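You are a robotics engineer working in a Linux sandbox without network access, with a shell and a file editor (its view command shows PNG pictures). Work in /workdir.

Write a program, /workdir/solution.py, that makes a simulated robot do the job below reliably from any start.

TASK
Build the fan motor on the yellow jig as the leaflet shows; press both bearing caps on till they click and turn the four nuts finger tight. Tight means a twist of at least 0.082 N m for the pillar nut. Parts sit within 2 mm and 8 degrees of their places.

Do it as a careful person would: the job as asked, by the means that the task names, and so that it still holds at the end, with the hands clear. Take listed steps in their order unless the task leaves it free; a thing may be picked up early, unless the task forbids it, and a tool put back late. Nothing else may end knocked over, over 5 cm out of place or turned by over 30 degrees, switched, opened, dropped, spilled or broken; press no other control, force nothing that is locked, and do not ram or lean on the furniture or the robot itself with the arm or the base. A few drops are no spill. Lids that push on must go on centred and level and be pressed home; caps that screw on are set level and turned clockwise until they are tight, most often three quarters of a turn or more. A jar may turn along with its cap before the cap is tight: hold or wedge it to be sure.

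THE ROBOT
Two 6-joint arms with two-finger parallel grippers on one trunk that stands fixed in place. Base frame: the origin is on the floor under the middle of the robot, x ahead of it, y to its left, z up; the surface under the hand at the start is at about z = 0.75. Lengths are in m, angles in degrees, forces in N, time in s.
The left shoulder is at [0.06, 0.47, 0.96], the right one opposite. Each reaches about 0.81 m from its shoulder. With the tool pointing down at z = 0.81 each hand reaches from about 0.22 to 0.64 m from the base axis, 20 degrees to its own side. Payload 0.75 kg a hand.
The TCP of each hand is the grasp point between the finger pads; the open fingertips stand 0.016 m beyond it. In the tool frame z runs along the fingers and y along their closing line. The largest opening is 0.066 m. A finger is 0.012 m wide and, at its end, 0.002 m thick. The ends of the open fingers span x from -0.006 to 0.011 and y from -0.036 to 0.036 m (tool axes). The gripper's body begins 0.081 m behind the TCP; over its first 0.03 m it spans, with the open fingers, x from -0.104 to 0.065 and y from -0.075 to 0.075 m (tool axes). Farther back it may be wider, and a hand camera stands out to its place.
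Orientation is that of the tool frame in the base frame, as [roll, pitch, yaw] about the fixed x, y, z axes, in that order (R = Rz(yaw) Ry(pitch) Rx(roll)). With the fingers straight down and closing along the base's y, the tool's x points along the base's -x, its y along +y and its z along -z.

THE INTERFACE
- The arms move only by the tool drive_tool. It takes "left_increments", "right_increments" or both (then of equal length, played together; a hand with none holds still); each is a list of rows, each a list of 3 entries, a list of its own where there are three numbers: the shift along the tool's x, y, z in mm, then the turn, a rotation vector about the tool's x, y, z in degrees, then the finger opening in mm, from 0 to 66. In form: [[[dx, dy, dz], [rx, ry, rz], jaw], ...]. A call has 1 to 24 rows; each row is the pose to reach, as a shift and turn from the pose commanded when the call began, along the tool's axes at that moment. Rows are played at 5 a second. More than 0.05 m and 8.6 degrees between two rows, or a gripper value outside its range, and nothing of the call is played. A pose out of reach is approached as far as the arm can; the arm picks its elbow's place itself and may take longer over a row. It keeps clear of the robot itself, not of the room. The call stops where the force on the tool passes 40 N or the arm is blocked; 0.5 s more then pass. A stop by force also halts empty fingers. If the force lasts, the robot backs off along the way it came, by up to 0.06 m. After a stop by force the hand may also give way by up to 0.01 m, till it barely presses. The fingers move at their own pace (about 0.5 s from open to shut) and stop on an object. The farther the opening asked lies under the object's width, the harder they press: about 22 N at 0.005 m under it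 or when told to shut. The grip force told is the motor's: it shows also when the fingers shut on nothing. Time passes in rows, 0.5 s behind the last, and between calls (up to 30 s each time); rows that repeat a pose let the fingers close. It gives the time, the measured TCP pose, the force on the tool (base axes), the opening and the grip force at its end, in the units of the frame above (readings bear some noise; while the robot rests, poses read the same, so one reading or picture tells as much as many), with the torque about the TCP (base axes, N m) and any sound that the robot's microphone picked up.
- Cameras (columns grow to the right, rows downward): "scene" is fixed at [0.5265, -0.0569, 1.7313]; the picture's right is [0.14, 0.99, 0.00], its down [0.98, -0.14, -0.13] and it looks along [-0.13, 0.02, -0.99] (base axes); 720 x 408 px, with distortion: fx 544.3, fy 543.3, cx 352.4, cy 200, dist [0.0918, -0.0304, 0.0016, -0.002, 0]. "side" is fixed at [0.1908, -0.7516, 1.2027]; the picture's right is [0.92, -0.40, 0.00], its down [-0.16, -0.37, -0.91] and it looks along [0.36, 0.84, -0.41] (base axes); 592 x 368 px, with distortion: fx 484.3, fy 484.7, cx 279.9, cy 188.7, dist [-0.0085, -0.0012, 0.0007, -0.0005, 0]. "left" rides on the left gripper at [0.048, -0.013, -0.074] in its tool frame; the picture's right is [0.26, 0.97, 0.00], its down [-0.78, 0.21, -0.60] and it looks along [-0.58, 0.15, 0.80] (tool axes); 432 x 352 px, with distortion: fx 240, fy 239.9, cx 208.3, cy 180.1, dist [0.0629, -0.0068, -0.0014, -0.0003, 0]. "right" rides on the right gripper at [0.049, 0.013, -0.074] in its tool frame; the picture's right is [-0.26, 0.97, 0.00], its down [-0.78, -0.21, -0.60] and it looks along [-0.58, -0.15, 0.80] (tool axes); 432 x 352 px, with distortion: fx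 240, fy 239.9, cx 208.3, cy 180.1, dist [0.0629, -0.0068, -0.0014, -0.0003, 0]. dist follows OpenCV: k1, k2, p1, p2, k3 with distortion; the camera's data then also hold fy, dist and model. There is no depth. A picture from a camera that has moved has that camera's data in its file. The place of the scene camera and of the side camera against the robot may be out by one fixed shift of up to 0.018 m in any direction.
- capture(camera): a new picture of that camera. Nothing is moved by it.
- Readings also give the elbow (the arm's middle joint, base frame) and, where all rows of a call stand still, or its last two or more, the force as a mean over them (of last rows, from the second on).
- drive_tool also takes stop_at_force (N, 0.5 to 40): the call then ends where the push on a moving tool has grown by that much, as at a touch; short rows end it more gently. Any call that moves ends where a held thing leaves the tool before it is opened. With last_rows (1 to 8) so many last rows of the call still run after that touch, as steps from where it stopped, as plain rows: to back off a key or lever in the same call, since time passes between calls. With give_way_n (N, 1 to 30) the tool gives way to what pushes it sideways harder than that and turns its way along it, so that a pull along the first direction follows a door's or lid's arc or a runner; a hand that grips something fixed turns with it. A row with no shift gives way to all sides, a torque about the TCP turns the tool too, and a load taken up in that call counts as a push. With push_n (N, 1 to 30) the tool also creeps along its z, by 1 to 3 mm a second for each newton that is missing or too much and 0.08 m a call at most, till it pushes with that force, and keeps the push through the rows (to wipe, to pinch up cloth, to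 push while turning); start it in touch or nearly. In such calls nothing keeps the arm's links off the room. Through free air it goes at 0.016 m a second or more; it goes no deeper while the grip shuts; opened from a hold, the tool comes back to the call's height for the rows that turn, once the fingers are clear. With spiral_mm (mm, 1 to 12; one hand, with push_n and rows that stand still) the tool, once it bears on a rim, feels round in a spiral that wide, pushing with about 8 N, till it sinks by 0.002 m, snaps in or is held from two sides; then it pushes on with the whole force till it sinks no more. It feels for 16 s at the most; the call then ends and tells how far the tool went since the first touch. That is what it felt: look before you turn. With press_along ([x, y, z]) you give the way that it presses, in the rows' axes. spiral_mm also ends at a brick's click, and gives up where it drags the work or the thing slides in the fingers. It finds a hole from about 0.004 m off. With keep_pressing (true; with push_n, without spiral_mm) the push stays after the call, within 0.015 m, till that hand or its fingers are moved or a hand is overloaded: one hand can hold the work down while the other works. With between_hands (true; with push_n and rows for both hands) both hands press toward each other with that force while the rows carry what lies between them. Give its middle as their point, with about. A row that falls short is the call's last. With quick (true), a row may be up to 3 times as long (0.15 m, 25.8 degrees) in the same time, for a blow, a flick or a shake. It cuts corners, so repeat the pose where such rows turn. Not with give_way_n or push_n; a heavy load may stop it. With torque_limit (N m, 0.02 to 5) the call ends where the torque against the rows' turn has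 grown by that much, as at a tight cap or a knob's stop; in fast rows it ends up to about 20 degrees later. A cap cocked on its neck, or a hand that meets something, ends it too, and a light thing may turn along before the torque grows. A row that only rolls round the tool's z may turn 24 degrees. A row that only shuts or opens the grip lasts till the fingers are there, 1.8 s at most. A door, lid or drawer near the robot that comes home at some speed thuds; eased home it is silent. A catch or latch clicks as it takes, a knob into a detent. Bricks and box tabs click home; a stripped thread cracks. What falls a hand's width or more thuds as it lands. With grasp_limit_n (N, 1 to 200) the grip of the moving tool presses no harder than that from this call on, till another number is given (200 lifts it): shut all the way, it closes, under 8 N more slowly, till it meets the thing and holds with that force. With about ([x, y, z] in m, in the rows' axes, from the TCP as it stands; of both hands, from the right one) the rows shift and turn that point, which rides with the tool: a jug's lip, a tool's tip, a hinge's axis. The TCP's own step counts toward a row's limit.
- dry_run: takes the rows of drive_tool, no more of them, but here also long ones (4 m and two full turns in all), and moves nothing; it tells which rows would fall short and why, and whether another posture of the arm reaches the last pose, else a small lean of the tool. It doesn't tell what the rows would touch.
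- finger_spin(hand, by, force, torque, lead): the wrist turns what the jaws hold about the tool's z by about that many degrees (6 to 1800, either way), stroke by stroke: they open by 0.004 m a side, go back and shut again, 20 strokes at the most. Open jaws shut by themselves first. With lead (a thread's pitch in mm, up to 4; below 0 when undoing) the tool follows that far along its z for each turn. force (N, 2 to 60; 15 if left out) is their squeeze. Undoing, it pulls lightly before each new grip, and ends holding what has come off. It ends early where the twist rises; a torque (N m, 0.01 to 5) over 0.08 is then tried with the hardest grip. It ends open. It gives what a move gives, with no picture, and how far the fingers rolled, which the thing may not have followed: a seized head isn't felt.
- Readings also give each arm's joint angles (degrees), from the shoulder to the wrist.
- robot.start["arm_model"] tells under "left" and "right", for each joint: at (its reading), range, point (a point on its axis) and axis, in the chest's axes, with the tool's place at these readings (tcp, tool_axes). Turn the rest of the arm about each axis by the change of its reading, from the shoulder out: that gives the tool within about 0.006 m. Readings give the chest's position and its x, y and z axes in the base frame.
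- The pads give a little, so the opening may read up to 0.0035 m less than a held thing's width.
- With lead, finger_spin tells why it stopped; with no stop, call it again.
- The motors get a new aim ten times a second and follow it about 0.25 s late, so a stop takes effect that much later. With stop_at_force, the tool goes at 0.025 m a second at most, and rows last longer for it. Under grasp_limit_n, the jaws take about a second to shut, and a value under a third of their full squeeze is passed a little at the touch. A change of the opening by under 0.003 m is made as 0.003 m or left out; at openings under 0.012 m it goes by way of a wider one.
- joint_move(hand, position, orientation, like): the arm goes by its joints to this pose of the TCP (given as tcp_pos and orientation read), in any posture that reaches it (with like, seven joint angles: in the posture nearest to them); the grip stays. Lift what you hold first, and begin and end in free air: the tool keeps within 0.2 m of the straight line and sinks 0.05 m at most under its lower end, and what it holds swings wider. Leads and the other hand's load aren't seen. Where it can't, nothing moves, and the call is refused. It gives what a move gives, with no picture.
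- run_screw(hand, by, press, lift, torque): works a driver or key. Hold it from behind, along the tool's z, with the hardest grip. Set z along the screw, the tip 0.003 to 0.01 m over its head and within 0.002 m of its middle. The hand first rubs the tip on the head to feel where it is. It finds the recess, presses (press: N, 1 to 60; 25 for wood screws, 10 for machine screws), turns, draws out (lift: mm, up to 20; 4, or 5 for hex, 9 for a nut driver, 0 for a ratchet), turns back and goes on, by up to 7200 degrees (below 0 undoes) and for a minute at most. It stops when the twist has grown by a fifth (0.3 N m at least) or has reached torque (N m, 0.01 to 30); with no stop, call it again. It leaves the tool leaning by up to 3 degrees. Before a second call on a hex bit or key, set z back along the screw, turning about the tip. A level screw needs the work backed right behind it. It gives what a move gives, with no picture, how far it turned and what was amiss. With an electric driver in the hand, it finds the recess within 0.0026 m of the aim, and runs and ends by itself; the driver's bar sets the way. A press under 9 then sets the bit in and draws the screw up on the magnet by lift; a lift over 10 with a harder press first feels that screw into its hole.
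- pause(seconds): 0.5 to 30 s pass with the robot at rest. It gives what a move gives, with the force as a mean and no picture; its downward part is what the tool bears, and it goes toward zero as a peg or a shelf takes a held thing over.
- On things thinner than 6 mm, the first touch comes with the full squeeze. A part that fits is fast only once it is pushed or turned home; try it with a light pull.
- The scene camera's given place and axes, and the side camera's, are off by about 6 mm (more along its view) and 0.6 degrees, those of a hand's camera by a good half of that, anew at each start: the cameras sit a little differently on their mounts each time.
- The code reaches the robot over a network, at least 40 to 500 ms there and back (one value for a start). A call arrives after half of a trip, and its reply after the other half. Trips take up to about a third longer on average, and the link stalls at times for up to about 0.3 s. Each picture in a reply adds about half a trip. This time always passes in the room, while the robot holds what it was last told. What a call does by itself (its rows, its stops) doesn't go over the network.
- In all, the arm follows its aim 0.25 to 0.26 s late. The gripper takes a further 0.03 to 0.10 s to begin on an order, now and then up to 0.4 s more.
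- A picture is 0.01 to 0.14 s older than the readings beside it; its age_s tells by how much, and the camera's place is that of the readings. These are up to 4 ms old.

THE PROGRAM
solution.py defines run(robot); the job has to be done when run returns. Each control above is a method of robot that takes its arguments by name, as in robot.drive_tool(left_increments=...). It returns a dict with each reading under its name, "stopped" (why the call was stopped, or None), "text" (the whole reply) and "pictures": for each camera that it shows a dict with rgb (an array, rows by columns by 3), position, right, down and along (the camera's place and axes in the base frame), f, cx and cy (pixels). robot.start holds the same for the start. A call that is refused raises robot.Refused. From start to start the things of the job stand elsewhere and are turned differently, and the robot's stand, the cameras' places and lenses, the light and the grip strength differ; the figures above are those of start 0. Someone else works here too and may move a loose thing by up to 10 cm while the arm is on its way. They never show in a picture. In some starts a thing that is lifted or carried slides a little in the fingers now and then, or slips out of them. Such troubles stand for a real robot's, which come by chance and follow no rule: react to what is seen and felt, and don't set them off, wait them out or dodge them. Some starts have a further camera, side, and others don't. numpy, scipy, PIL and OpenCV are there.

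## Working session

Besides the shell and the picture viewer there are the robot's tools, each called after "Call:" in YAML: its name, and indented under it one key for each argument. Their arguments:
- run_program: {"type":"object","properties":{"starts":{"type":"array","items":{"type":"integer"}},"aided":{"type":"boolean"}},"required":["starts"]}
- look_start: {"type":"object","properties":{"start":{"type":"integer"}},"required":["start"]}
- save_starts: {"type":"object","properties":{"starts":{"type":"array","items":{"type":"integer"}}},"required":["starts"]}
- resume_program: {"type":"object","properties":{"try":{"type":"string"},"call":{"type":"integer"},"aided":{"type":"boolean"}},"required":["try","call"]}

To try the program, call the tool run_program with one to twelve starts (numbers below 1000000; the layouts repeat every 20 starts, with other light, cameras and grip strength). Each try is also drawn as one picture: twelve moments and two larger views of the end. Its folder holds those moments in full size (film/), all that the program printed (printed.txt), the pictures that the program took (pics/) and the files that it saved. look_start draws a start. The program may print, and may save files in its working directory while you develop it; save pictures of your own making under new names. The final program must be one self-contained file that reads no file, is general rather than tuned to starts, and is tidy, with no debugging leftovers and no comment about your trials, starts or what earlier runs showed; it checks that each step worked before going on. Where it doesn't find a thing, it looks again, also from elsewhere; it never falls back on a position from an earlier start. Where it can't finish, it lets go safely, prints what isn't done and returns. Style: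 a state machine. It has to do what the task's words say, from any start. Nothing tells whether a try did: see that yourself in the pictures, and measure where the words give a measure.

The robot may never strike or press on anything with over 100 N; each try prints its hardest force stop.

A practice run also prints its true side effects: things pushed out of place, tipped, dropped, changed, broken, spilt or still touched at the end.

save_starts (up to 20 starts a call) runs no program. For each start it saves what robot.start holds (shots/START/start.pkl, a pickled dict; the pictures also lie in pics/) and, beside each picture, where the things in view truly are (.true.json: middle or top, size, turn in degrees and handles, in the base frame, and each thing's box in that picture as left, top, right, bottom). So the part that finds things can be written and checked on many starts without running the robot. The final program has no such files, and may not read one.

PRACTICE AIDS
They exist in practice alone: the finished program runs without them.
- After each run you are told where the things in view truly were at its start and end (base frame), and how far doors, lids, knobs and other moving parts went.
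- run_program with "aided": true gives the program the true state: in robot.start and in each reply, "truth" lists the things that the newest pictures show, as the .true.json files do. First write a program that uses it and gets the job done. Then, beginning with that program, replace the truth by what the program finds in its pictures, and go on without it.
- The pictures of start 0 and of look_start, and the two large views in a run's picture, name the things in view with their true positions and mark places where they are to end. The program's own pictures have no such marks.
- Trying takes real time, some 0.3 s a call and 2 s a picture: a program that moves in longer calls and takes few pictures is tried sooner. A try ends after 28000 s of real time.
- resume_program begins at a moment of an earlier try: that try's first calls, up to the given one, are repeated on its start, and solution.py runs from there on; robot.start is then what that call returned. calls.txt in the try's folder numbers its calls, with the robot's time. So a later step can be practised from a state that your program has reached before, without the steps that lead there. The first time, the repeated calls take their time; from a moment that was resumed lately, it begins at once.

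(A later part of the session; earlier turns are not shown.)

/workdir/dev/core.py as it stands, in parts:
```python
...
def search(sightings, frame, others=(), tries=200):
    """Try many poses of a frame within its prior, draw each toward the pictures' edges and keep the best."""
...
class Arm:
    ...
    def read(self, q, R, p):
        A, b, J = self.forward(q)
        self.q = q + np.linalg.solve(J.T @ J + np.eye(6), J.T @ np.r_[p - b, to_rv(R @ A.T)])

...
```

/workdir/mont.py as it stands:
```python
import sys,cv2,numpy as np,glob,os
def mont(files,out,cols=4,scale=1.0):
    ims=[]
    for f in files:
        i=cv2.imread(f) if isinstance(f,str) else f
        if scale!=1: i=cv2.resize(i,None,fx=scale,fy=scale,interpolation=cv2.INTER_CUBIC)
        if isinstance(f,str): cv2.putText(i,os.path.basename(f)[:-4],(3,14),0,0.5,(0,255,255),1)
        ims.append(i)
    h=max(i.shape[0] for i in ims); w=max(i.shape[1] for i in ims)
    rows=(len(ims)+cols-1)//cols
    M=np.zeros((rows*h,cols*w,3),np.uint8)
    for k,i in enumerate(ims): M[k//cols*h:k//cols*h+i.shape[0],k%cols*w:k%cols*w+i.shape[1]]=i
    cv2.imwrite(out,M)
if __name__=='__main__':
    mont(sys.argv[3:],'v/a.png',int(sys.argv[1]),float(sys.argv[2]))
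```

```bash
cd /workdir && for s in 159 162 164; do echo == $s; awk '/CHOOSE 2 felt/{f=1} /CHOOSE 3/{f=0} f' runs/057_start$s/log.txt | cut -c1-260 | head -24; done; sed -n '/^9[5-9] /p;/^10[0-3] /p' runs/057_start153/trace.txt | cut -c1-200
```

```text
== 159
95 t=156 CHOOSE 2 felt
95 t=156 FIND 2 felt
    100 see l 0.73/1364 sur [-0.2  0.7  0.4] 0.3 r 0.73/2216 sur [ 0.3  0.7 -0.3] 0.1
    103 see l 0.69/1748 sur [-0.3 -0.2 -0.3] 0.1
    map [525.32 -55.3  756.28] 1.6 [541.95 -51.7  756.28] [112.42 304.07] missing [] [('front bell', 484, -191), ('cap', 527, -290), ('armature', 595, 172), ('stator', 587, 82), ('spacer', 592, 223), ('washer', 578, -168), ('nut', 633, -311), ('washer', 580, -
103 t=174 CHOOSE 2 felt
    plan 0.18 left [452.3  211.87 756.28] 37 -70 -48 None
103 t=174 PICK 2 felt
    105 see l 0.70/1444 sur [-0.5  0.5 -0.4] 0.2 | felt 0.79 0.69 363 moved [-0.8 -1.1  0.2] [0. 0. 0.] at [-73.8 266.    0.2] [0. 0. 0.]
    114 settle l 9 [-0.5   0.06 -0.31]
>>> pick, step 3: the fingers have not shut on the felt
115 t=189 RECOVER 2 felt
118 t=195 CHOOSE 2 felt
    plan 0.18 left [451.55 210.75 756.46] 37 -70 -48 None
118 t=195 PICK 2 felt
    120 see l 0.72/1461 sur [ 0.   0.1 -0. ] 0.1 | felt 0.80 0.66 361 moved [1.  0.6 0.2] [-0. -0. -0.] at [-72.8 266.6   0.3] [0. 0. 0.]
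    123 settle l 3 [-0.73  0.22 -0.3 ]
    126 see l 0.66/1010 sur [-0.2  0.2 -0.2] 0.0 | felt 0.52 0.24 268 moved [-1.2  0.1 -0.3] [ 0.  3. -0.] at [-72.8 266.9  30.8] [3. 1. 0.]
126 t=205 FIT 2 felt
    131 see l 0.69/2264 sur [ 0.1 -0.9  0.3] 0.2 r 0.70/2228 sur [-0.1 -1.  -0.3] 0.1 | felt 0.47 0.20 402 moved [-0.1 -0.3 -0.6] [-1. -2.  1.] at [ -2.5  -0.4 111.3] [-1. -2. 22.] | bush 0.72 0.32 87 moved [-0.1 -0.  -0. ] [ 0. -0. -0.] at [-0.9 -0.6 27.9] [ 
    138 settle l 7 [0.24 0.38 0.55]
    140 see l 0.62/2194 sur [ 0.9 -0.5  0.5] 0.2 r 0.71/1819 sur [ 0.  -0.1  0.1] 0.0 | felt 0.63 0.18 310 moved [ 0.4 -0.  -0.3] [ 1.  1. -1.] at [-0.8 -0.3 42.8] [ 0.  2. 22.] | bush 0.36 0.28 97 moved [0.  0.1 0. ] [-0.  0. -0.] at [-0.9 -0.5 27.9] [ 0. -0.
    141 sink 11.8 [  0.39  -0.42 -12.41] F [ 1.8 -1.6  6.1]
    142 release at 30.2 low 29 [-6.2  7.5  3.2]
== 162
102 t=159 CHOOSE 2 felt
    plan 0.15 left [446.82 210.53 756.15] 37 -65 -43 None
102 t=159 PICK 2 felt
    104 see l 0.73/1144 sur [-0.3  0.8 -0.8] 0.1 | felt 0.85 0.65 346 moved [-0.4 -0.4  0.1] [-0. -0. -0.] at [-74.3 266.6   0.1] [ 0. -0. -0.]
    109 settle l 5 [0.33 0.42 0.33]
   !! 111 drive_tool stopped in row 6 (left hand): the held thing left the tool; the commanded pose is now the measured one []
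>>> pick, step 3: the left arm stopped short: stopped in row 6 (left hand): the held thing left the tool; the commanded pose is now the measured one
112 t=176 RECOVER 2 felt
    112 release at 29.0 low 29 [-0.3  0.7 -1.4]
115 t=182 CHOOSE 2 felt
115 t=182 FIND 2 felt
    120 see l 0.74/1445 sur [-0.4  1.1 -0. ] 0.3 r 0.72/2237 sur [-0.4 -0.   0.6] 0.1
    122 see l 0.66/1597 sur [-0.4 -0.2  0.1] 0.3
    map [520.74 -56.49 756.14] 1.9 [537.46 -52.82 756.14] [112.37 305.1 ] missing [] [('felt', 465, -327), ('armature', 589, 172), ('front bell', 480, -193), ('cap', 523, -291), ('stator', 581, 81), ('cap', 508, 179), ('spacer', 586, 222), ('washer', 579, -314
122 t=199 CHOOSE 2 felt
    plan 0.15 left [445.83 212.17 756.15] 37 -65 -43 None
122 t=199 PICK 2 felt
    124 see l 0.74/1161 sur [ 0.1 -0.1 -0. ] 0.1 | felt 0.89 0.65 355 moved [-0.4 -0.2  0.1] [-0. -0. -0.] at [-75.4 268.5   0.1] [ 0. -0. -0.]
    127 settle l 3 [-0.01  0.37  0.29]
    130 see l 0.64/752 sur [ 0.1  0.1 -0.1] 0.0 | felt 0.62 0.37 293 moved [-1.2 -0.1 -0. ] [-1. -3.  0.] at [-75.2 268.7  30.2] [-2. -2.  0.]
130 t=210 FIT 2 felt
    134 see l 0.59/2476 sur [-0.2 -0.7 -0. ] 0.2 r 0.69/2023 sur [-0.   0.3 -0.1] 0.1 | felt 0.50 0.11 405 moved [ 0.4 -0.  -1.2] [ 0.  1. -0.] at [ -0.1  -0.2 112.7] [ 1.  1. 22.] | bush 0.66 0.19 162 moved [-0.1 -0.2  0. ] [ 0. -0. -0.] at [ 0.2 -0.7 28.5] [
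    143 settle l 9 [ 0.03  0.54 -1.61]
    145 see l 0.57/2064 sur [0.7 0.2 0. ] 0.3 r 0.71/1603 sur [ 0.2 -0.2 -0.4] 0.1 | felt 0.58 0.08 324 moved [ 0.9 -0.  -0.1] [ 1.  1. -1.] at [ 0.7  1.2 39. ] [ 1.  3. 21.] | bush 0.46 0.04 69 moved [-0.   0.1 -0. ] [-0. -0.  0.] at [ 0.2 -0.6 28.5] [ 0. -0.
== 164
87 t=156 CHOOSE 2 felt
    plan 0.27 left [456.89 211.75 755.39] 37 5 -46 None
87 t=156 PICK 2 felt
    89 see l 0.27/589 sur [-0.1  0.8  0.3] 0.2 | felt 0.06 0.01 368 moved [2.  1.9 0.1] [-0.  0. -0.] at [-56.5 273.1   0.1] [ 0. -0.  0.]
>>> pick, step 3: the felt is not where it was
89 t=163 RECOVER 2 felt
92 t=170 CHOOSE 2 felt
92 t=170 FIND 2 felt
    97 see l 0.74/1512 sur [-0.1  0.1  0.1] 0.1 r 0.77/2211 sur [-0.2 -0.   0.2] 0.2
    99 see l 0.71/1794 sur [-0.5  0.3 -0.7] 0.0
    map [515.36 -59.45 755.39] -1.5 [532.5  -57.33 755.39] [112.65 304.58] missing [] [('felt', 443, -326), ('armature', 597, 164), ('cap', 504, -294), ('front bell', 467, -193), ('cap', 516, 177), ('stator', 584, 74), ('spacer', 597, 215), ('bush', 444, -273)
99 t=188 CHOOSE 2 felt
    plan 0.27 left [480.99 164.15 755.39] 37 0 -46 None
99 t=188 PICK 2 felt
    102 see l 0.80/1198 sur [-0.1 -0.4  0.2] 0.2 | felt 0.82 0.46 378 moved [-0.1  0.2  0.1] [-0. -0. -0.] at [-34.5 223.8   0.1] [ 0. -0. -0.]
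    109 settle l 7 [-0.44  0.11 -0.57]
    112 see l 0.62/844 sur [ 0.1 -0.2  0.3] 0.1 | felt 0.30 0.02 251 moved [-1.4  0.1 -0.9] [ 1.  2. -0.] at [-34.6 227.8  30.2] [-0.  2.  0.]
    113 see l 0.72/885 sur [-0.  -0.   0.1] 0.0 | felt 0.65 0.03 264 moved [-1.9  0.9 -1. ] [ 5.  1. -4.] at [-34.1 228.6  30.7] [-6.  1.  0.]
113 t=209 FIT 2 felt
    118 see l 0.74/2416 sur [ 0.4 -0.3 -0. ] 0.2 r 0.80/2074 sur [ 0.  -0.1 -0.6] 0.1 | felt 0.60 0.12 388 moved [ 0.3  0.  -0.9] [-1. -1.  0.] at [ -0.7   0.8 110.8] [  0.  -0. -46.] | bush 0.71 0.19 144 moved [-0.1 -0.4  0. ] [ 0. -0. -0.] at [ 0.5  0.  28.3
    123 settle l 5 [-0.17  0.04  0.49]
    125 see l 0.75/1914 sur [ 0.4 -0.3 -0.1] 0.1 r 0.81/1726 sur [ 0.1 -0.  -0.1] 0.0 | felt 0.69 0.16 369 moved [ 0.3 -0.2 -0.4] [ 0. -1. -0.] at [-0.1 -0.2 42.4] [ -1.  -1. -46.] | bush 0.64 0.14 73 moved [0.2 0.1 0. ] [-0.  0. -0.] at [ 0.7  0.2 28.3] [ 0. 
    131 settle l 6 [ 0.08 -0.08  0.  ]
    133 see l 0.73/1924 sur [-0.1 -0.2 -0. ] 0.1 r 0.81/1694 sur [0.  0.  0.1] 0.0 | felt 0.69 0.08 358 moved [-0.2 -0.2 -0. ] [ 0. -0. -0.] at [ 0.5  0.  41.5] [ -1.   0. -46.] | bush 0.65 0.08 65 moved [-0.3  0.1 -0.1] [-0. -0.  0.] at [ 0.5  0.2 28.2] [ 0. 
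95 joint l 0 150.6 [454.  206.9 789.3] [23.1, 30.4, 0.0, 112.8, 71.3, 27.6, -112.7] [4.3, -1.2, -3.2] -0.07 0.0359
96 joint l 0 151.4 [452.5 207.8 779.9] [22.8, 31.8, 0.0, 112.8, 73.5, 27.8, -115.4] [-2.0, 0.8, 2.6] 0.05 0.0359
97 drive l 2 153.7 [453.3 208.  779.8] [22.7, 31.9, 0.0, 112.6, 73.5, 28.0, -115.4] [-3.5, 0.7, 1.7] 0.07 0.0208
98 drive l 6 155.5 [453.7 209.  810.4] [22.5, 27.3, 0.0, 112.6, 65.4, 29.7, -106.5] [3.5, -1.0, -3.6] 0.1 0.0208
100 drive r 24 161.9 [ 512.2 -218.3  837.2] [38.0, 30.3, 0.0, 97.2, -41.3, 37.5, 26.9] [4.5, 3.0, -1.0] -0.1 0.0659
101 drive r 24 167.4 [430.7 -89.8 803.3] [51.0, 34.5, 0.0, 115.2, -148.7, 28.1, 159.3] [-1.8, -1.6, 2.9] 0.02 0.0659
102 drive l 21 170.4 [454.1 210.9 892. ] [22.5, 16.6, 0.0, 109.9, 47.3, 37.2, -85.3] [0.8, 0.1, -0.5] 0.03 0.0
103 joint l 0 171.2 [453.6 210.6 892.2] [22.5, 16.6, 0.0, 109.9, 47.5, 37.3, -85.6] [0.6, 0.2, 0.3] -0.01 0.0
```

```bash
cd /workdir && cat src/e_plan.py | sed -n 1,70p; cat src/d_parts.py
```

```text
# ---- The leaflet's steps, and choosing how to hold the hands for them ----

class Step(NamedTuple):
    """A step of the leaflet: the hand that is liked for it, the tool's tilts, the grip (its height on the part and
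    its place across the finger), the part's width, and the stages (a guide, the height where the part meets it, and
    how well it has to be centred). The part is lowered to low, comes to rest at rest, and sits at this place of the
    jig. Heights are those of the part's underside over the mat."""
    name: str
    hand: str
    tilts: tuple
    grip: tuple
    width: float
    stages: tuple
    low: float
    rest: float
    at: tuple = (0, 0)


RODS, SHAFT = ('jig', ROD_TOP, .55), 139.5
ROD_ORDER = [(ROD_PITCH * x, ROD_PITCH * y) for x, y in ((1, 1), (1, -1), (-1, 1), (-1, -1))]
STEPS = [
    Step('rear bell', 'right', (22, 28, 35), (10, 5.9), 58.1, (RODS,), 21.5, 23.8),
    Step('bush', 'left', (37, 40), (7.2, 7.8), 14.5, (('rear bell', 28, .7),), 25.5, 27.5),
    Step('felt', 'left', (37, 40), (5.8, 7.8), 22.8, (('bush', 38, .5),), 29, 30.4),
    Step('cap', 'left', (37, 40), (10, 7), 29.4, (('rear bell', 37.2, .55),), 28.7, 29.4),
    Step('stator', 'right', (49, 45), (11, 5.9), 58.1, (RODS,), 41.3, 43.2),
    Step('armature', 'left', (48, 44), (66, 5.9), 7.1, (('rear bell', 72, .5),), 40, 42.6),
    Step('spacer', 'left', (41, 45), (7, 7), 15, (('armature', SHAFT, .5),), 64, 65),
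    Step('front bell', 'right', (28, 35), (10, 5.9), 58.1, (('armature', SHAFT - 16, .8), RODS), 61, 63.3),
    Step('bush', 'right', (28, 35, 41), (5, 7), 14.5, (('armature', SHAFT, .4),), 81.3, 83.6),
    Step('felt', 'right', (28, 35, 41), (4, 7), 22.8, (('armature', SHAFT, 1.5), ('bush', 94.2, .5)), 83, 85.9),
    Step('cap', 'right', (28, 35, 41), (7, 7), 29.4, (('armature', SHAFT, .8), ('bush', 93, .55)), 86.3, 85),
    *[Step('washer', 'right', (22, 28, 34, 40), (-.5, 7.5), 12.8, (RODS,), 88, 83.6, at) for at in ROD_ORDER],
    *[Step('nut', 'right', (25, 30, 35, 40, 45, 50), (13, 5.9), 12.2, (RODS,), 90.2, 86.6, at) for at in ROD_ORDER],
]
TIP, LEAST_TURN = 16.1, 20
OPEN_HAND = cKDTree(hand_skin(OPEN))
HAND_SKETCH = OPEN_HAND.data[np.unique((OPEN_HAND.data // 14).astype(int), axis=0, return_index=True)[1]]


def apart(one, other):
    """The least distance between two hands at these poses, up to 60 mm."""
    (R, p), (A, b) = one, other
    if np.linalg.norm(p - b) > 520:
        return 60.
    return min(OPEN_HAND.query((HAND_SKETCH @ R.T + p - b) @ A, distance_upper_bound=60)[0].min(), 60.)


def ease(q):
    """How well the arm moves at these joint angles: 1 is at ease, below 0 it is too near a limit or a singularity."""
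    return min(1, (q[2] - 33) / 14, (q[4] - 14) / 14, (122 - q[4]) / 10, (66 - q[1]) / 4,
               (165 - abs(q[3])) / 20, (165 - abs(q[5])) / 20)


def grasp_pose(step, point, heading, tilt):
    """The tool's pose with the fingertips on a step's part that stands at a point."""
    R = attitude(heading, tilt)
    return R, point + step.grip[0] * UP - R @ [step.grip[1], 0, TIP]


def rate_grasp(arm, step, point, heading, tilt, hands, bodies, ups):
    """How good a grasp is for the arm and for the fingers' room, also some way above: 1 at best, below 0 bad."""
    R, p = grasp_pose(step, point, heading, tilt)
    score = min(ease(arm.joints(R, p + up * UP)) for up in (ups[0], ups[-1]))
    for hand, up in product(hands, ups):
        if score > -.3:
            score = min(score, (clearance(R, p + up * UP, hand, bodies, 6) + 1) / 6)
    return score


# ---- The jig and the motor's parts ----

ROD_PITCH, ROD_RADIUS, ROD_TOP, JIG_TOP, SHAFT_TOP = 22.5, 2.25, 95.3, 23.8, 96.9


def jig_shape():
    s = Shape(3).block(50.3, 6.8, 0, JIG_TOP).ring(6.3, JIG_TOP)
    for at in corners(ROD_PITCH):
        s.wall(ROD_RADIUS, JIG_TOP, ROD_TOP - 3, at).slab(ROD_RADIUS, JIG_TOP, ROD_TOP, at=at)
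    return s


def plate(z0, z1, hole=0., corner=5.4, bore=2.9):
    s = Shape(2).block(29.05, corner, z0, z1, hole)
    for at in corners(ROD_PITCH):
        s.ring(bore, z1, at)
    return s


def nut_shape():
    s = Shape().ring(2.35, 17.8)
    tips = [Rz(60 * k) @ [6.83, 0, 0] for k in range(6)]
    for a, b in zip(tips, np.roll(tips, 1, 0)):
        s.line(a, b).line(a + 17.8 * UP, b + 17.8 * UP).line(a, a + 17.8 * UP)
    return s.slab(5.9, 0, 17.8).hull([a * .98 + z * UP for a in tips for z in (.1, 17.7)])


class Kind(NamedTuple):
    """A kind of thing. Its period is the turn that leaves it alike (0 if round). Its patch is a ring (inner and outer
    radius, height) that shows its colour, which is given against the mat's as brightness, red less blue, and green
    less the two. Its stand is how high the tray holds it; its weight (N) is given where the arm feels it."""
    shape: Shape
    count: int
    period: int
    radius: float
    patch: tuple
    colour: tuple
    stand: float = 0
    weight: float = 0


KINDS = {
    'jig': Kind(jig_shape(), 1, 90, 68, (10, 45, JIG_TOP), (.14, 1.47, .28)),
    'rear bell': Kind(plate(0, 19.5, 25.2).slab(29, 0, 3.7, 5.4, 4.8).ring(25.2, 19.5).ring(25.2, 3.9).ring(8.45, 4.6),
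                      1, 90, 39, (10, 27, 11), (-.9, .28, -.01), weight=.6),
    'front bell': Kind(plate(0, 19.8).ring(8.55, 21.5).ring(4.85, 19.8), 1, 90, 39, (10, 27, 16), (.4, .34, .01),
                       weight=.6),
    'stator': Kind(plate(0, 19.7, corner=5, bore=2.8).slab(23, 19.7, 27, hole=18), 1, 90, 39, (18.5, 22.5, 26),
                   (-.45, 1.39, 0), stand=10.1, weight=3.6),
    'armature': Kind(Shape(2).tube(17.5, 0, 21.7).wall(3.55, 21.7, 94.5).ring(2.4, SHAFT_TOP).slab(3.5, -31, SHAFT_TOP),
                     1, 0, 17.5, (5, 16, 20), (.13, .42, .03), stand=34.3, weight=2),
    'bush': Kind(Shape().ring(6.6, 10.4).ring(4, 10.4).wall(7.25, 3, 8).ring(6.6, 0)
                 .slab(6.6, 0, 10.4).slab(7.25, 2.5, 8.5), 2, 0, 7.25, (2, 6.5, 6), (-.63, 1.1, .15)),
    'felt': Kind(Shape().tube(11.4, 0, 7.1, 7.8).ring(7.8, 0), 2, 0, 11.4, (8.3, 11, 6), (.64, .39, .03)),
    'cap': Kind(Shape().tube(14.7, 0, 12.6, 5.75), 2, 0, 14.7, (6.5, 13.5, 12), (.08, .51, .04)),
    'spacer': Kind(Shape().tube(7.5, 0, 13, 4.4), 1, 0, 7.5, (4.5, 7, 11), (.37, .41, .04)),
    'washer': Kind(Shape().tube(6.4, 0, 2.2, 3.3), 4, 0, 6.4, (3.5, 6, 2), (-.22, 1.04, -.23), stand=10.4),
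    'nut': Kind(nut_shape(), 4, 60, 6.8, (0, 5, 10), (-.8, 1.35, .32), stand=1.8),
}
ARMATURE_BLOCK = Shape().slab(25, 0, 31)
FOOT = {'stator': 8.}
```

```bash
cd /workdir && cat > dev/chk2.py <<'E'
import sys,glob,re,numpy as np
np.set_printoptions(precision=2,suppress=True,linewidth=200)
D={}
for run in sys.argv[1:]:
  for f in sorted(glob.glob('runs/%s*/log.txt'%run)):
    L=open(f).read().split('\n')
    for i,l in enumerate(L):
        m=re.match(r'(\d+) t=\d+ CHECK (\d+)',l)
        if not m or int(m.group(2))>14: continue
        k=i+1; last=None
        while k<len(L) and not re.match(r'\d+ t=',L[k]):
            g=re.search(r'\| [a-z ]+ ([\d.]+) ([\d.]+) (\d+) moved',L[k])
            if g: last=[float(x) for x in g.groups()]
            k+=1
        if last and k<len(L) and 'RECOVER' not in L[k]: D.setdefault(int(m.group(2)),[]).append(last+[int(f.split('start')[1].split('/')[0])])
for s in sorted(D):
    a=np.array(D[s]); o=lambda c:' '.join('%.2f(%d)'%(a[i,c],a[i,3]) if c<2 else '%d(%d)'%(a[i,c],a[i,3]) for i in a[:,c].argsort()[:3])+' med %.2f'%np.median(a[:,c])
    print(s,len(a),'| e',o(0),'| c',o(1),'| n',o(2))
E
python3 dev/chk2.py 051 054 056 057; python3 mont.py 1 0.9 runs/057_start153/see/0108.jpg
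```

```text
0 46 | e 0.71(123) 0.72(142) 0.72(147) med 0.76 | c 0.10(122) 0.12(146) 0.13(141) med 0.15 | n 828(125) 877(148) 1216(160) med 1284.50
1 46 | e 0.52(126) 0.52(147) 0.54(127) med 0.64 | c 0.22(133) 0.22(142) 0.24(160) med 0.28 | n 162(139) 163(136) 163(154) med 170.00
2 45 | e 0.58(153) 0.77(142) 0.80(140) med 0.89 | c 0.00(153) 0.52(148) 0.53(164) med 0.69 | n 51(153) 155(122) 176(161) med 313.00
3 45 | e 0.63(147) 0.65(142) 0.65(161) med 0.75 | c 0.79(123) 0.79(130) 0.79(152) med 0.86 | n 189(144) 191(122) 199(147) med 385.00
4 45 | e 0.63(142) 0.64(141) 0.65(132) med 0.72 | c 0.28(164) 0.29(134) 0.30(124) med 0.35 | n 418(130) 446(134) 455(126) med 623.00
5 45 | e 0.52(142) 0.54(158) 0.56(138) med 0.68 | c 0.00(122) 0.00(123) 0.00(122) med 0.21 | n 359(157) 377(156) 389(145) med 442.00
6 45 | e 0.61(126) 0.62(161) 0.63(126) med 0.73 | c 0.71(163) 0.71(164) 0.72(129) med 0.76 | n 107(137) 110(160) 115(124) med 245.00
7 45 | e 0.39(143) 0.66(142) 0.67(147) med 0.74 | c 0.30(129) 0.33(134) 0.33(135) med 0.38 | n 781(143) 895(125) 926(142) med 982.00
8 45 | e 0.42(158) 0.47(143) 0.57(148) med 0.64 | c 0.25(143) 0.26(154) 0.26(157) med 0.33 | n 108(158) 116(132) 121(160) med 188.00
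9 44 | e 0.46(147) 0.46(138) 0.47(158) med 0.57 | c 0.08(129) 0.08(161) 0.09(138) med 0.27 | n 345(122) 345(123) 345(137) med 357.50
10 44 | e 0.50(147) 0.53(122) 0.54(138) med 0.61 | c 0.66(129) 0.67(134) 0.71(135) med 0.77 | n 414(149) 415(122) 417(147) med 454.50
11 44 | e 0.31(137) 0.48(161) 0.51(152) med 0.66 | c 0.08(155) 0.08(153) 0.09(149) med 0.17 | n 88(158) 93(161) 96(136) med 132.50
12 44 | e 0.53(123) 0.56(152) 0.59(136) med 0.67 | c 0.32(140) 0.33(135) 0.35(142) med 0.44 | n 103(163) 109(123) 128(156) med 186.50
13 44 | e 0.59(142) 0.61(136) 0.61(152) med 0.71 | c 0.00(130) 0.00(152) 0.08(142) med 0.21 | n 102(122) 103(129) 104(123) med 140.50
14 43 | e 0.58(122) 0.59(123) 0.59(157) med 0.70 | c 0.07(158) 0.09(134) 0.11(122) med 0.36 | n 100(122) 126(126) 129(162) med 179.00
```

View /workdir/v/a.png

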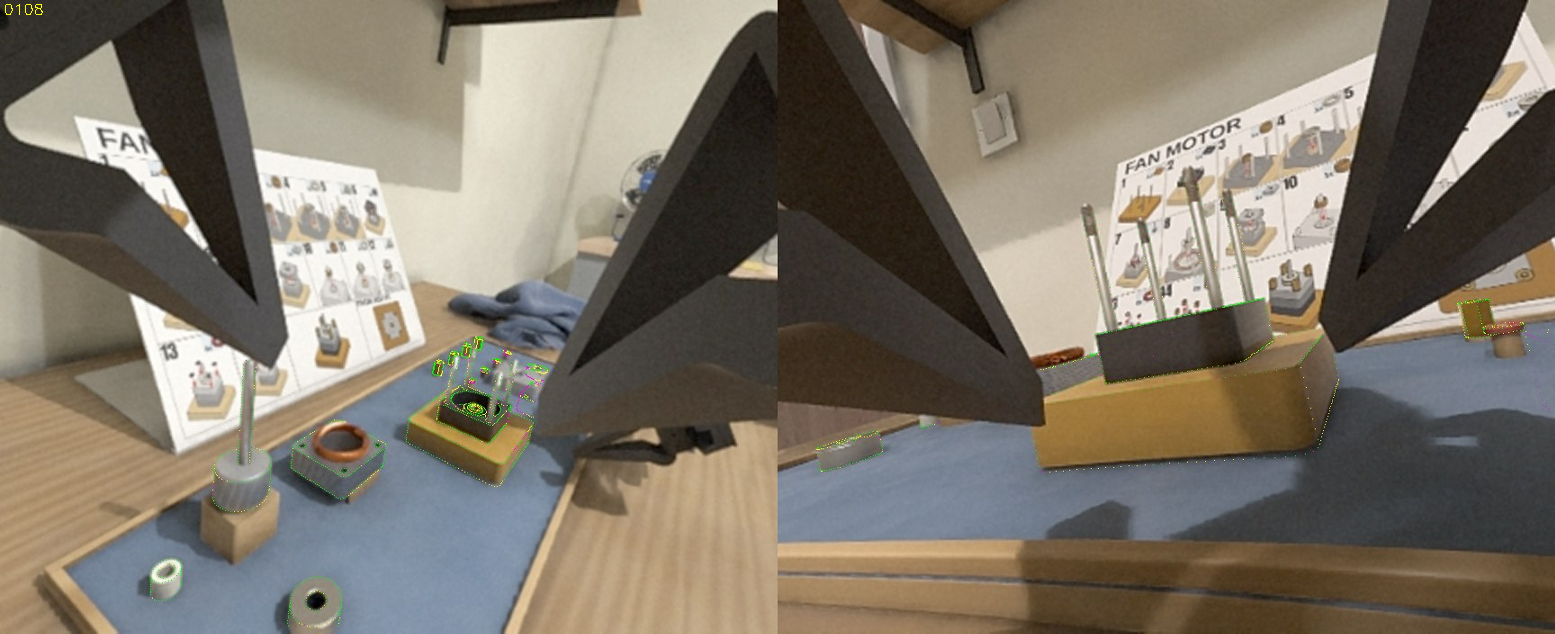

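```bash
cd /workdir && cat dev/absent.py; cat src/b_vis.py | sed -n '/^def resemblance/,/^def guess/p' | head -90
```

```text
import sys; sys.path.insert(0,'/workdir/dev')
from rp import *
import collections
W.log=lambda *a:None
D=collections.defaultdict(list); P=collections.defaultdict(list)
def through(views,part,things):
    others=[b for b in things if b is not part]; t=np.zeros(2)
    for v in views:
        e=Edges(v,others).seek(1.5); h=~unhidden(e.points(),v.frame.world()[1],[part])
        t+=e.weight[h&(np.abs(e.misses())<.9)].sum(),e.share[h].sum()
    return t[0]/max(t[1],1e-6),3*t[1]
def one(j,part,n,spread):
    st=j.step; b=j.bench; j.robot.n=n
    seat, square = j.seat(st.rest), KINDS[st.name].period == 90
    part.R, part.p, part.parent = b.jig.R.copy(), seat.copy(), None
    part.loosen(*spread * np.array([[1, 1, 3.3], [2, 2, 1.7]] if square else [[1, 1, 1.7], [2, 2, .01]]))
    views = j.see(j.arms, part); off=part.p-seat
    return '%.2f/%.2f/%.0f|%.2f:%d'%(*resemblance(views,part,b.things)[:2],off[2],*through(views,part,b.things))
for run in sys.argv[1:]:
    d=glob.glob('/workdir/runs/'+run+'*')[0]
    for l in open(d+'/log.txt'):
        m=re.match(r'(\d+) t=\d+ CHECK (\d+)',l)
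        if not m or int(m.group(2))>14: continue
        n=int(m.group(1)); j=job(run,n,n); j.__class__=Job; part=j.plan.part
        P[j.done,j.step.name].append(one(j,part,n,1.2)); part.move_to(j.bench.jig)
        j.done+=1; st=j.step; b=j.bench
        if st.name=='nut' or not b.loose(st.name): continue
        D[j.done,st.name].append(one(j,b.loose(st.name)[0],n,1.2))
for k in sorted(P): print(k,'\n  in ',*P[k],'\n  out',*D[k])
```

```bash
cd /workdir && cat src/c_arm.py
```

```text
# ---- The arms ----

UPPER_ARM, FOREARM, HAND = np.array([60., 0., 300.]), 300., 199.7
CAMERA_MOUNT = {'left': ([-31.15, -24.0, 72.46], [50.5, -12.9, -73.3]),
                'right': ([-25.68, -33.4, 100.8], [50.5, 12.9, -73.3])}
OPEN = 66.
# How the joints trail their command: degrees per mm/degree of lever, degrees, and N m per degree.
SAG = np.array([0, .13, .07, .08, .1, 0])
FRICTION, LOAD_FRICTION = np.array([.17, 0, .3, .15, .15, .15]), np.array([0, .095, 0, 0, 0, 0])
STIFFNESS = np.array([.75, 4.6, 4., 1.36, .65, .18])
PRESS_STIFFNESS = np.array([1.5, 4.3, 4.2, 1.4, 1.2, 1.])
NUDGES = np.stack(np.meshgrid(*[np.linspace(-1.5, 1.5, 7)] * 3), -1).reshape(-1, 3)
# The errors of an arm's readings: six joint offsets, then a shift and a turn at the tool, and the same at the bench.
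USUAL_ERRORS = np.r_[[0] * 6, -2.45, [0] * 11]
ERROR_SPREAD = np.r_[.7, .3, .5, 2.5, 2.5, 2.5, .6, .6, .6, .3, .3, .3, 10, 10, 5, .3, .3, 2.5]
STRAY = np.diag(np.r_[[.5] * 3, [.15] * 3] ** 2)
PIVOT = np.array([500., 0., 760.])
TO_DEGREES = np.diag(np.r_[1, 1, 1, np.degrees([1, 1, 1])])


def finger_edges(side):
    m = np.array([1, side, 1])
    return (Shape().line([10.9, 0, 16.1] * m, [1, 0, 16.1] * m, 14)
            .line([10.9, 1.63, 16.1] * m, [19.5, 23.74, -30] * m, 40)
            .line([1, 0, 16.1] * m, [-19.05, 5.47, -40] * m, 40))


def skin(sections, step):
    """Points on a solid whose cross-sections (z, x0, x1, y0, y1) are rectangles."""
    sections, points = np.array(sections, float), []
    for z in np.linspace(sections[0, 0], sections[-1, 0], int(np.ptp(sections[:, 0]) / step) + 2):
        x0, x1, y0, y1 = (np.interp(z, sections[:, 0], column) for column in sections.T[1:])
        x, y = np.meshgrid(*(np.linspace(a, b, int((b - a) / step) + 2) for a, b in ((x0, x1), (y0, y1))))
        rim = (x == x0) | (x == x1) | (y == y0) | (y == y1) | (z == sections[-1, 0])
        points.append(np.c_[x[rim], y[rim], np.full(rim.sum(), z)])
    return np.concatenate(points)


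FINGER = [(-72, -18, 18, 7.5, 25), (-52, -24, 28, 7, 26), (-44, -21.5, 30, 6.7, 26), (-36, -18.5, 27.5, 6, 24.6),
          (16.1, 1, 10.9, 0, 1.6)]
FINGER_SKIN = skin(FINGER, 2.5)
HAND_SKIN = np.r_[skin([(-115, -28, 28, -76, 76), (-72, -20, 20, -72, 72)], 6),
                  skin([(-98, 20, 68, -28, 28), (-68, 38, 62, -26, 26)], 6),
                  skin([(-150, -105, -28, -28, 28), (-95, -105, -55, -28, 28)], 8),
                  skin([(-240, -35, 35, -35, 35), (-115, -30, 30, -30, 30)], 10)]
PINCH = np.array([5.9, 0, 14.])


def finger_solid(side):
    m = np.array([1, side, 1])
    blade = [[11.5, -.6, 16.7], [.4, -.6, 16.7], [11.5, 2.2, 16.7], [.4, 2.2, 16.7],
             [22.3, 5.7, -40], [22.3, 28.5, -40], [-20.5, 4.9, -40], [-20.5, 27, -40],
             [-27, 7, -60], [-27, 27, -60], [21, 8, -72], [21, 28, -72]]
    knee = [[x, y, z] for x, z in ((21, -34), (30, -43), (32, -50), (28, -58), (15, -62), (15, -36)) for y in (6, 28)]
    return Shape().hull(blade * m).hull(knee * m)


FINGERS = {side: finger_solid(side) for side in (1, -1)}


def fingers(tool, gap):
    return [Body(FINGERS[s], p=(0, s * gap / 2, 0), parent=tool) for s in (1, -1)]


def hand_skin(gap, load=None):
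    """Points on a hand and on what it holds, in the tool's frame."""
    finger = FINGER_SKIN + [0, gap / 2, 0]
    held = np.zeros((0, 3))
    if load is not None:
        held = np.r_[load.shape.points, [[0, 0, load.shape.slabs[:, 5].min()]]] @ load.R.T + load.p
    return np.r_[finger, finger * [1, -1, 1], HAND_SKIN, held]


def clearance(R, p, points, bodies, least=25.):
    """The least distance between some bodies and these points of a hand at a pose."""
    X = points @ R.T + p
    for body in bodies:
        A, b = body.world()
        slabs = body.shape.slabs
        if X[:, 2].min() < b[2] + slabs[:, 6].max() + 40 * (1 - A[2, 2]) + least:
            P = (X - b) @ A
            wide = (np.abs(slabs[:, :2]).max(1) + slabs[:, 2]).max() + least
            near = (np.abs(P[:, 0]) < wide) & (np.abs(P[:, 1]) < wide) & (P[:, 2] < slabs[:, 6].max() + least)
            least = body.shape.distance(P[near]).min(initial=least)
    return least


class Trouble(Exception):
    """Something hasn't gone as it should."""


class Lost(Trouble):
    """A part isn't where it should be."""


class Unseated(Trouble):
    """A part sits badly in its place."""


class Slip(Lost):
    """What the fingers held has left them."""


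class Arm:
    """One arm: its kinematics, what the camera has shown of their errors, and moves that allow for its friction."""
    just_driven = None

    def __init__(self, robot, name):
        self.robot, self.name = robot, name
        self.side = 1 if name == 'right' else -1
        self.shoulder = np.array([60., -470. * self.side, 960.])
        self.errors, self.doubt = USUAL_ERRORS, np.diag(ERROR_SPREAD ** 2)
        self.marks, self.stray = [], np.zeros(6)
        self.jaw, self.load, self.weight, self.clicks = OPEN, None, 0., 0
        self.take(robot.start)
        self.goal = self.aim = self.q
        self.sense, self.trim, self.way = np.zeros(6), np.zeros((2, 6)), np.zeros(6)
        self.told_mount = self.mount_in(robot.start['pictures'][name])
        self.mount = self.find_mount(robot.start['pictures'][name])

    def forward(self, q):
        """The tool's axes and place at these joint angles, and their slopes (mm and degrees per degree)."""
        s = self.side
        R1 = Rz(s * q[0])
        R3 = R1 @ Ry(q[1] + q[2])
        elbow = self.shoulder + R1 @ Ry(q[1]) @ UPPER_ARM
        wrist = elbow + R3[:, 2] * FOREARM
        R5 = R3 @ Rz(s * q[3]) @ Ry(q[4])
        p = wrist + R5[:, 2] * HAND
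        axes = np.array([s * UP, R1[:, 1], R1[:, 1], s * R3[:, 2], R5[:, 1], s * R5[:, 2]])
        levers = p - np.array([self.shoulder, self.shoulder, elbow, wrist, wrist, wrist])
        return R5 @ Rz(s * q[5]), p, np.c_[np.radians(np.cross(axes, levers)), axes].T

    def inverse(self, R, p):
        """The joint angles for a pose; beyond the reach, those of the stretched arm."""
        w = p - R[:, 2] * HAND - self.shoulder
        a, b = np.linalg.norm(UPPER_ARM), FOREARM
        bend = np.arccos(np.clip((w @ w - a * a - b * b) / (2 * a * b), -1, 1))
        crook = np.arctan2(UPPER_ARM[0], UPPER_ARM[2])
        q1 = np.degrees(np.arctan2(np.hypot(*w[:2]), w[2]) - np.arctan2(b * np.sin(bend), a + b * np.cos(bend)) - crook)
        q2 = np.degrees(bend + crook)
        M = (Rz(bearing(w)) @ Ry(q1 + q2)).T @ R
        return np.array([self.side * bearing(w), q1, q2, self.side * bearing(M[:, 2]), slant(M),
                         self.side * bearing([-M[2, 0], M[2, 1]])])

    def take(self, reply):
        """Note the readings of a reply."""
        n = self.name
        self.read(np.delete(reply[n + '_joint angles'], 2),
                  Rot.from_euler('xyz', reply[n + '_orientation'], degrees=True).as_matrix(),
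                  np.array(reply[n + '_tcp_pos']) * 1000)
        self.gap = reply[n + '_finger_gap'] * 1000
        self.force = np.array(reply.get(n + '_mean force', reply[n + '_wrist_force']))
        self.torque = np.array(reply[n + '_wrist_torque'])
        self.clicks += any(sound in str(reply.get('heard')) for sound in ('snap', 'click'))

    def read(self, q, R, p):
        A, b, J = self.forward(q)
        self.q = q + np.linalg.solve(J.T @ J + np.eye(6), J.T @ np.r_[p - b, to_rv(R @ A.T)])

    def pose(self, q=None):
        """Where the tool truly is at these joint readings."""
        e, bench = self.errors, rv(self.errors[15:])
        R, p, _ = self.forward((self.q if q is None else q) + e[:6])
        return (rv(self.stray[3:]) @ bench @ R @ rv(e[9:12]),
                bench @ (p + R @ e[6:9] - PIVOT) + PIVOT + e[12:15] + self.stray[:3])

    def joints(self, R, p):
        """The joint readings at which the tool truly has this pose."""
        e, bench = self.errors, rv(self.errors[15:])
        A = bench.T @ rv(self.stray[3:]).T @ R @ rv(e[9:12]).T
        return self.inverse(A, bench.T @ (p - PIVOT - e[12:15] - self.stray[:3]) + PIVOT - A @ e[6:9]) - e[:6]

    def reachable(self, R, p):
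        """A point, drawn toward the shoulder till the tool gets there with these axes."""
        for _ in range(40):
            if self.joints(R, p)[2] < 22:
                p = p + 2 * unit((self.shoulder - p) * [1, 1, 0])
        return p

    def slopes(self, q):
        """How the tool's true pose changes with each of the errors."""
        R, p, J = self.forward(q + self.errors[:6])
        none, one = np.zeros((3, 3)), np.eye(3)
        return np.c_[J, np.block([[R, none, one, np.radians(np.cross(one, p - PIVOT)).T], [none, R, none, one]])]

    def surprise(self, q, tool):
        """How far a tool frame that was seen lies from where the readings put it."""
        R, p = self.pose(q)
        return np.r_[tool.p - p, to_rv(tool.R @ R.T)]

    def command(self, q, sense):
        """The command that brings the joints to q against gravity and, in the sense that they move, friction."""
        load = -self.forward(q)[2][2]
        trim = self.trim[0] * (1 - sense) / 2 + self.trim[1] * (1 + sense) / 2
        give = self.weight * np.degrees(load) / 1000 / STIFFNESS
        return q - load * SAG - give + (FRICTION + np.abs(load) * LOAD_FRICTION + .35 * np.abs(give)) * sense - trim

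    def head_for(self, q):
        self.sense = np.clip(self.sense + (q - self.goal) / .08, -1, 1)
        self.goal = q
        return self.command(q, self.sense)

    def retrim(self):
        """Allow for what the joints, in the sense that they moved, have ended off their goal."""
        self.trim[(self.sense > 0) * 1, range(6)] += np.clip(self.q - self.goal, -.5, .5) * .3
        self.trim = np.clip(self.trim, -.8, .8)

    def miss(self, R, p, point=PINCH):
        """How far a point of the tool is from where a pose would have it."""
        A, b = self.pose()
        return A @ point + b - R @ point - p

    def strain(self, q):
        """How far the shoulder's command has to lead it to raise the arm here."""
        return (q - self.command(q, -np.ones(6)))[1] - self.trim[0, 1]

    def jump(self, q):
        """A short move through free air by an absolute command, which is more exact than rows are."""
        aim = self.head_for(q)
        R, p, _ = self.forward(aim)
        try:
            self.take(self.robot.joint_move(hand=self.name, position=list(p / 1000), like=list(np.insert(aim, 2, 0)),
                                            orientation=list(Rot.from_matrix(R).as_euler('xyz', degrees=True))))
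            self.aim, Arm.just_driven = aim, None
        except self.robot.Refused:
            self.follow([q])

    def halt(self):
        """Stay where the arm has got to."""
        self.goal, self.aim, self.sense = self.q, self.q, np.zeros(6)
        self.jump(self.q)

    def way_down(self, q, height, point):
        """The joints' travel that sinks a point by this height, with a slight turn so that no joint stands still."""
        R, _, J = self.forward(q)
        ways = np.c_[-height * UP - np.cross(np.radians(NUDGES), R @ point), NUDGES] @ np.linalg.inv(J).T
        lively = np.minimum(np.abs(ways) / [.25, .4, .5, .7, .7, .3], 1).min(1)
        way = ways[np.argmax(lively - .15 * np.linalg.norm(NUDGES, axis=1))]
        return way / max(np.abs(way).max() / 10, 1)

    def settle(self, R, p, across, along, point=PINCH, height=8):
        """Come down on a pose, again if need be, till a point of the tool is this near its place. Returns the miss."""
        if np.linalg.norm(self.pose()[1] - p) > height + 8:
            self.go(R, p + (height + 3) * UP, pace=10)
        shift = np.zeros(3)
        for k in range(4):
            q = self.joints(R, p + shift)
            way = self.way_down(q, height, point)
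            self.jump(q - way)
            self.jump(q)
            miss = self.miss(R, p, point)
            if np.hypot(*miss[:2]) < across and abs(miss[2]) < along:
                break
            self.retrim()
            shift -= np.clip(miss, -4, 4) * (.65 if k == 0 else .35)
        self.way = way / height
        return miss

    def sink(self, depth):
        """Go on down the way that the arm has settled, so that no joint turns back."""
        self.follow([self.goal + self.way * d for d in np.linspace(0, depth, int(depth / 3) + 2)[1:]])

    def drive(self, aims, jaws=None, **options):
        """Play joint commands, one a row."""
        jaws = np.broadcast_to(self.jaw if jaws is None else jaws, len(aims))
        for k in range(0, len(aims), 24):
            A, b, _ = self.forward(self.aim)
            poses = [self.forward(q)[:2] for q in aims[k:k + 24]]
            rows = [[list(A.T @ (p - b)), list(to_rv(A.T @ R)), float(jaw)] for (R, p), jaw in zip(poses, jaws[k:])]
            reply = self.robot.drive_tool(**{self.name + '_increments': rows}, **options)
            self.take(reply)
            self.aim, self.jaw, Arm.just_driven = aims[k + len(rows) - 1], rows[-1][2], self
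            if reply['stopped'] or 'out of reach' in reply['text'] or np.abs(self.q - self.aim).max() > 9:
                self.halt()
                why = reply['stopped'] or 'it cannot get there'
                raise (Slip if 'left the tool' in why else Trouble)(f'the {self.name} arm stopped short: {why}')

    def follow(self, path, jaws=None, **options):
        """Go through these joint readings, one a row, with each joint's friction taken up ahead of it."""
        aims = [self.head_for(q) for q in path]
        rows, openings, last = [], [], self.aim
        for q, jaw in zip(aims, np.broadcast_to(self.jaw if jaws is None else jaws, len(aims))):
            n = self.rows_between(last, q, 44, 7.5)
            rows += [last + (q - last) * (k + 1) / n for k in range(n)]
            openings += [jaw] * n
            last = q
        self.drive(rows, openings, **options)

    def rows_between(self, q0, q1, mm, degrees):
        rates = [self.forward(q)[2] @ (q1 - q0) for q in np.linspace(q0, q1, 1 if np.abs(q1 - q0).max() < 5 else 5)]
        return int(max(max(np.linalg.norm(r[:3]) / mm, np.linalg.norm(r[3:]) / degrees) for r in rates)) + 1

    def line(self, R, p, pace, start=None):
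        """Joint readings along a straight way to a pose, at pace mm a row, slowing toward the end."""
        A, b = start or self.pose(self.goal)
        turn = to_rv(R @ A.T)
        n = int(max(np.linalg.norm(p - b) / pace, np.linalg.norm(turn) / min(pace, 6))) + 1
        steps = np.r_[np.ones(n - 1), .6, .3, .1]
        return [self.joints(rv(turn * t) @ A, b + (p - b) * t) for t in np.cumsum(steps) / steps.sum()]

    def go(self, R, p, pace=12, jaw=None):
        self.follow(self.line(R, p, pace), jaw)

    def swing(self, q0, q1):
        """Joint readings along a steady turn of the joints, slowing toward the end."""
        steps = np.r_[.5, np.ones(self.rows_between(q0, q1, 32, 7) - 1), .6, .3, .1]
        return [q0 + (q1 - q0) * t for t in np.cumsum(steps) / steps.sum()]

    def grip(self, jaw, **options):
        self.drive([self.aim] * 2, jaw, **options)

    def mount_in(self, pic):
        """The camera's axes and place against the tool's readings, as a picture's data give them."""
        R, p, _ = self.forward(self.q)
        return R.T @ camera_axes(pic), R.T @ (np.array(pic['position']) * 1000 - p)

    def find_mount(self, pic):
        """Where the camera truly sits on the gripper, from the open fingers in its picture."""
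        camera = Frame(rv(CAMERA_MOUNT[self.name][0]), CAMERA_MOUNT[self.name][1]).loosen(4, .35)
        sightings = [(View(pic, camera), [Body(finger_edges(s), p=(0, s * self.gap / 2, 0)) for s in (1, -1)])]
        search(sightings, camera, tries=2000)
        fit(sightings, [camera], spans=(4, 3, 2, 1.5))
        return camera.fix()

    def look(self):
        """A view from the hand's camera. Its data also tell how far the joints have crept since the last readings."""
        pic = self.robot.capture(camera=self.name)['pictures'][self.name]
        if Arm.just_driven is self:
            self.told_mount, Arm.just_driven = self.mount_in(pic), None
        R = camera_axes(pic) @ self.told_mount[0].T
        self.read(self.q, R, np.array(pic['position']) * 1000 - R @ self.told_mount[1])
        tool = Frame()
        view = View(pic, Frame(self.mount.R, self.mount.p, tool), fingers(tool, self.gap))
        view.tool, view.arm, view.q = tool, self, self.q
        return self.expect(view)

    def expect(self, view, spread=1):
        """Set a view's tool frame to what the readings make of it, as loose as the arm's errors are unknown."""
        slopes, keep = self.slopes(view.q), 0
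        if self.marks:
            keep = np.exp(-np.linalg.norm(view.q - self.marks[-1][0]) / 60)
            slopes = slopes - keep * self.slopes(self.marks[-1][0])
        cov, to_radians = slopes @ self.doubt @ slopes.T + (1.25 - keep ** 2) * STRAY, np.linalg.inv(TO_DEGREES)
        view.tool.R, view.tool.p = self.pose(view.q)
        view.tool.believe(to_radians @ cov @ to_radians * spread ** 2)
        return view

    def learn(self, view):
        """Fit the errors to the poses that the camera has shown; what is left over at the newest is kept as well."""
        self.marks = [mark for mark in self.marks if np.linalg.norm(mark[0] - view.q) > 8][-24:] + [(view.q, view.tool)]
        self.stray = np.zeros(6)
        for leniency in (np.inf, 40, 20):
            H, g = np.diag(ERROR_SPREAD ** -2), (USUAL_ERRORS - self.errors) / ERROR_SPREAD ** 2
            for q, tool in self.marks:
                miss, slopes = self.surprise(q, tool), self.slopes(q)
                info = np.linalg.inv(TO_DEGREES @ tool.cov @ TO_DEGREES + STRAY)
                gain = slopes.T @ info / (1 + miss @ info @ miss / leniency)
                H, g = H + gain @ slopes, g + gain @ miss
            self.doubt = np.linalg.inv(H)
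            self.errors = self.errors + self.doubt @ g
        self.stray = self.surprise(view.q, view.tool)
```

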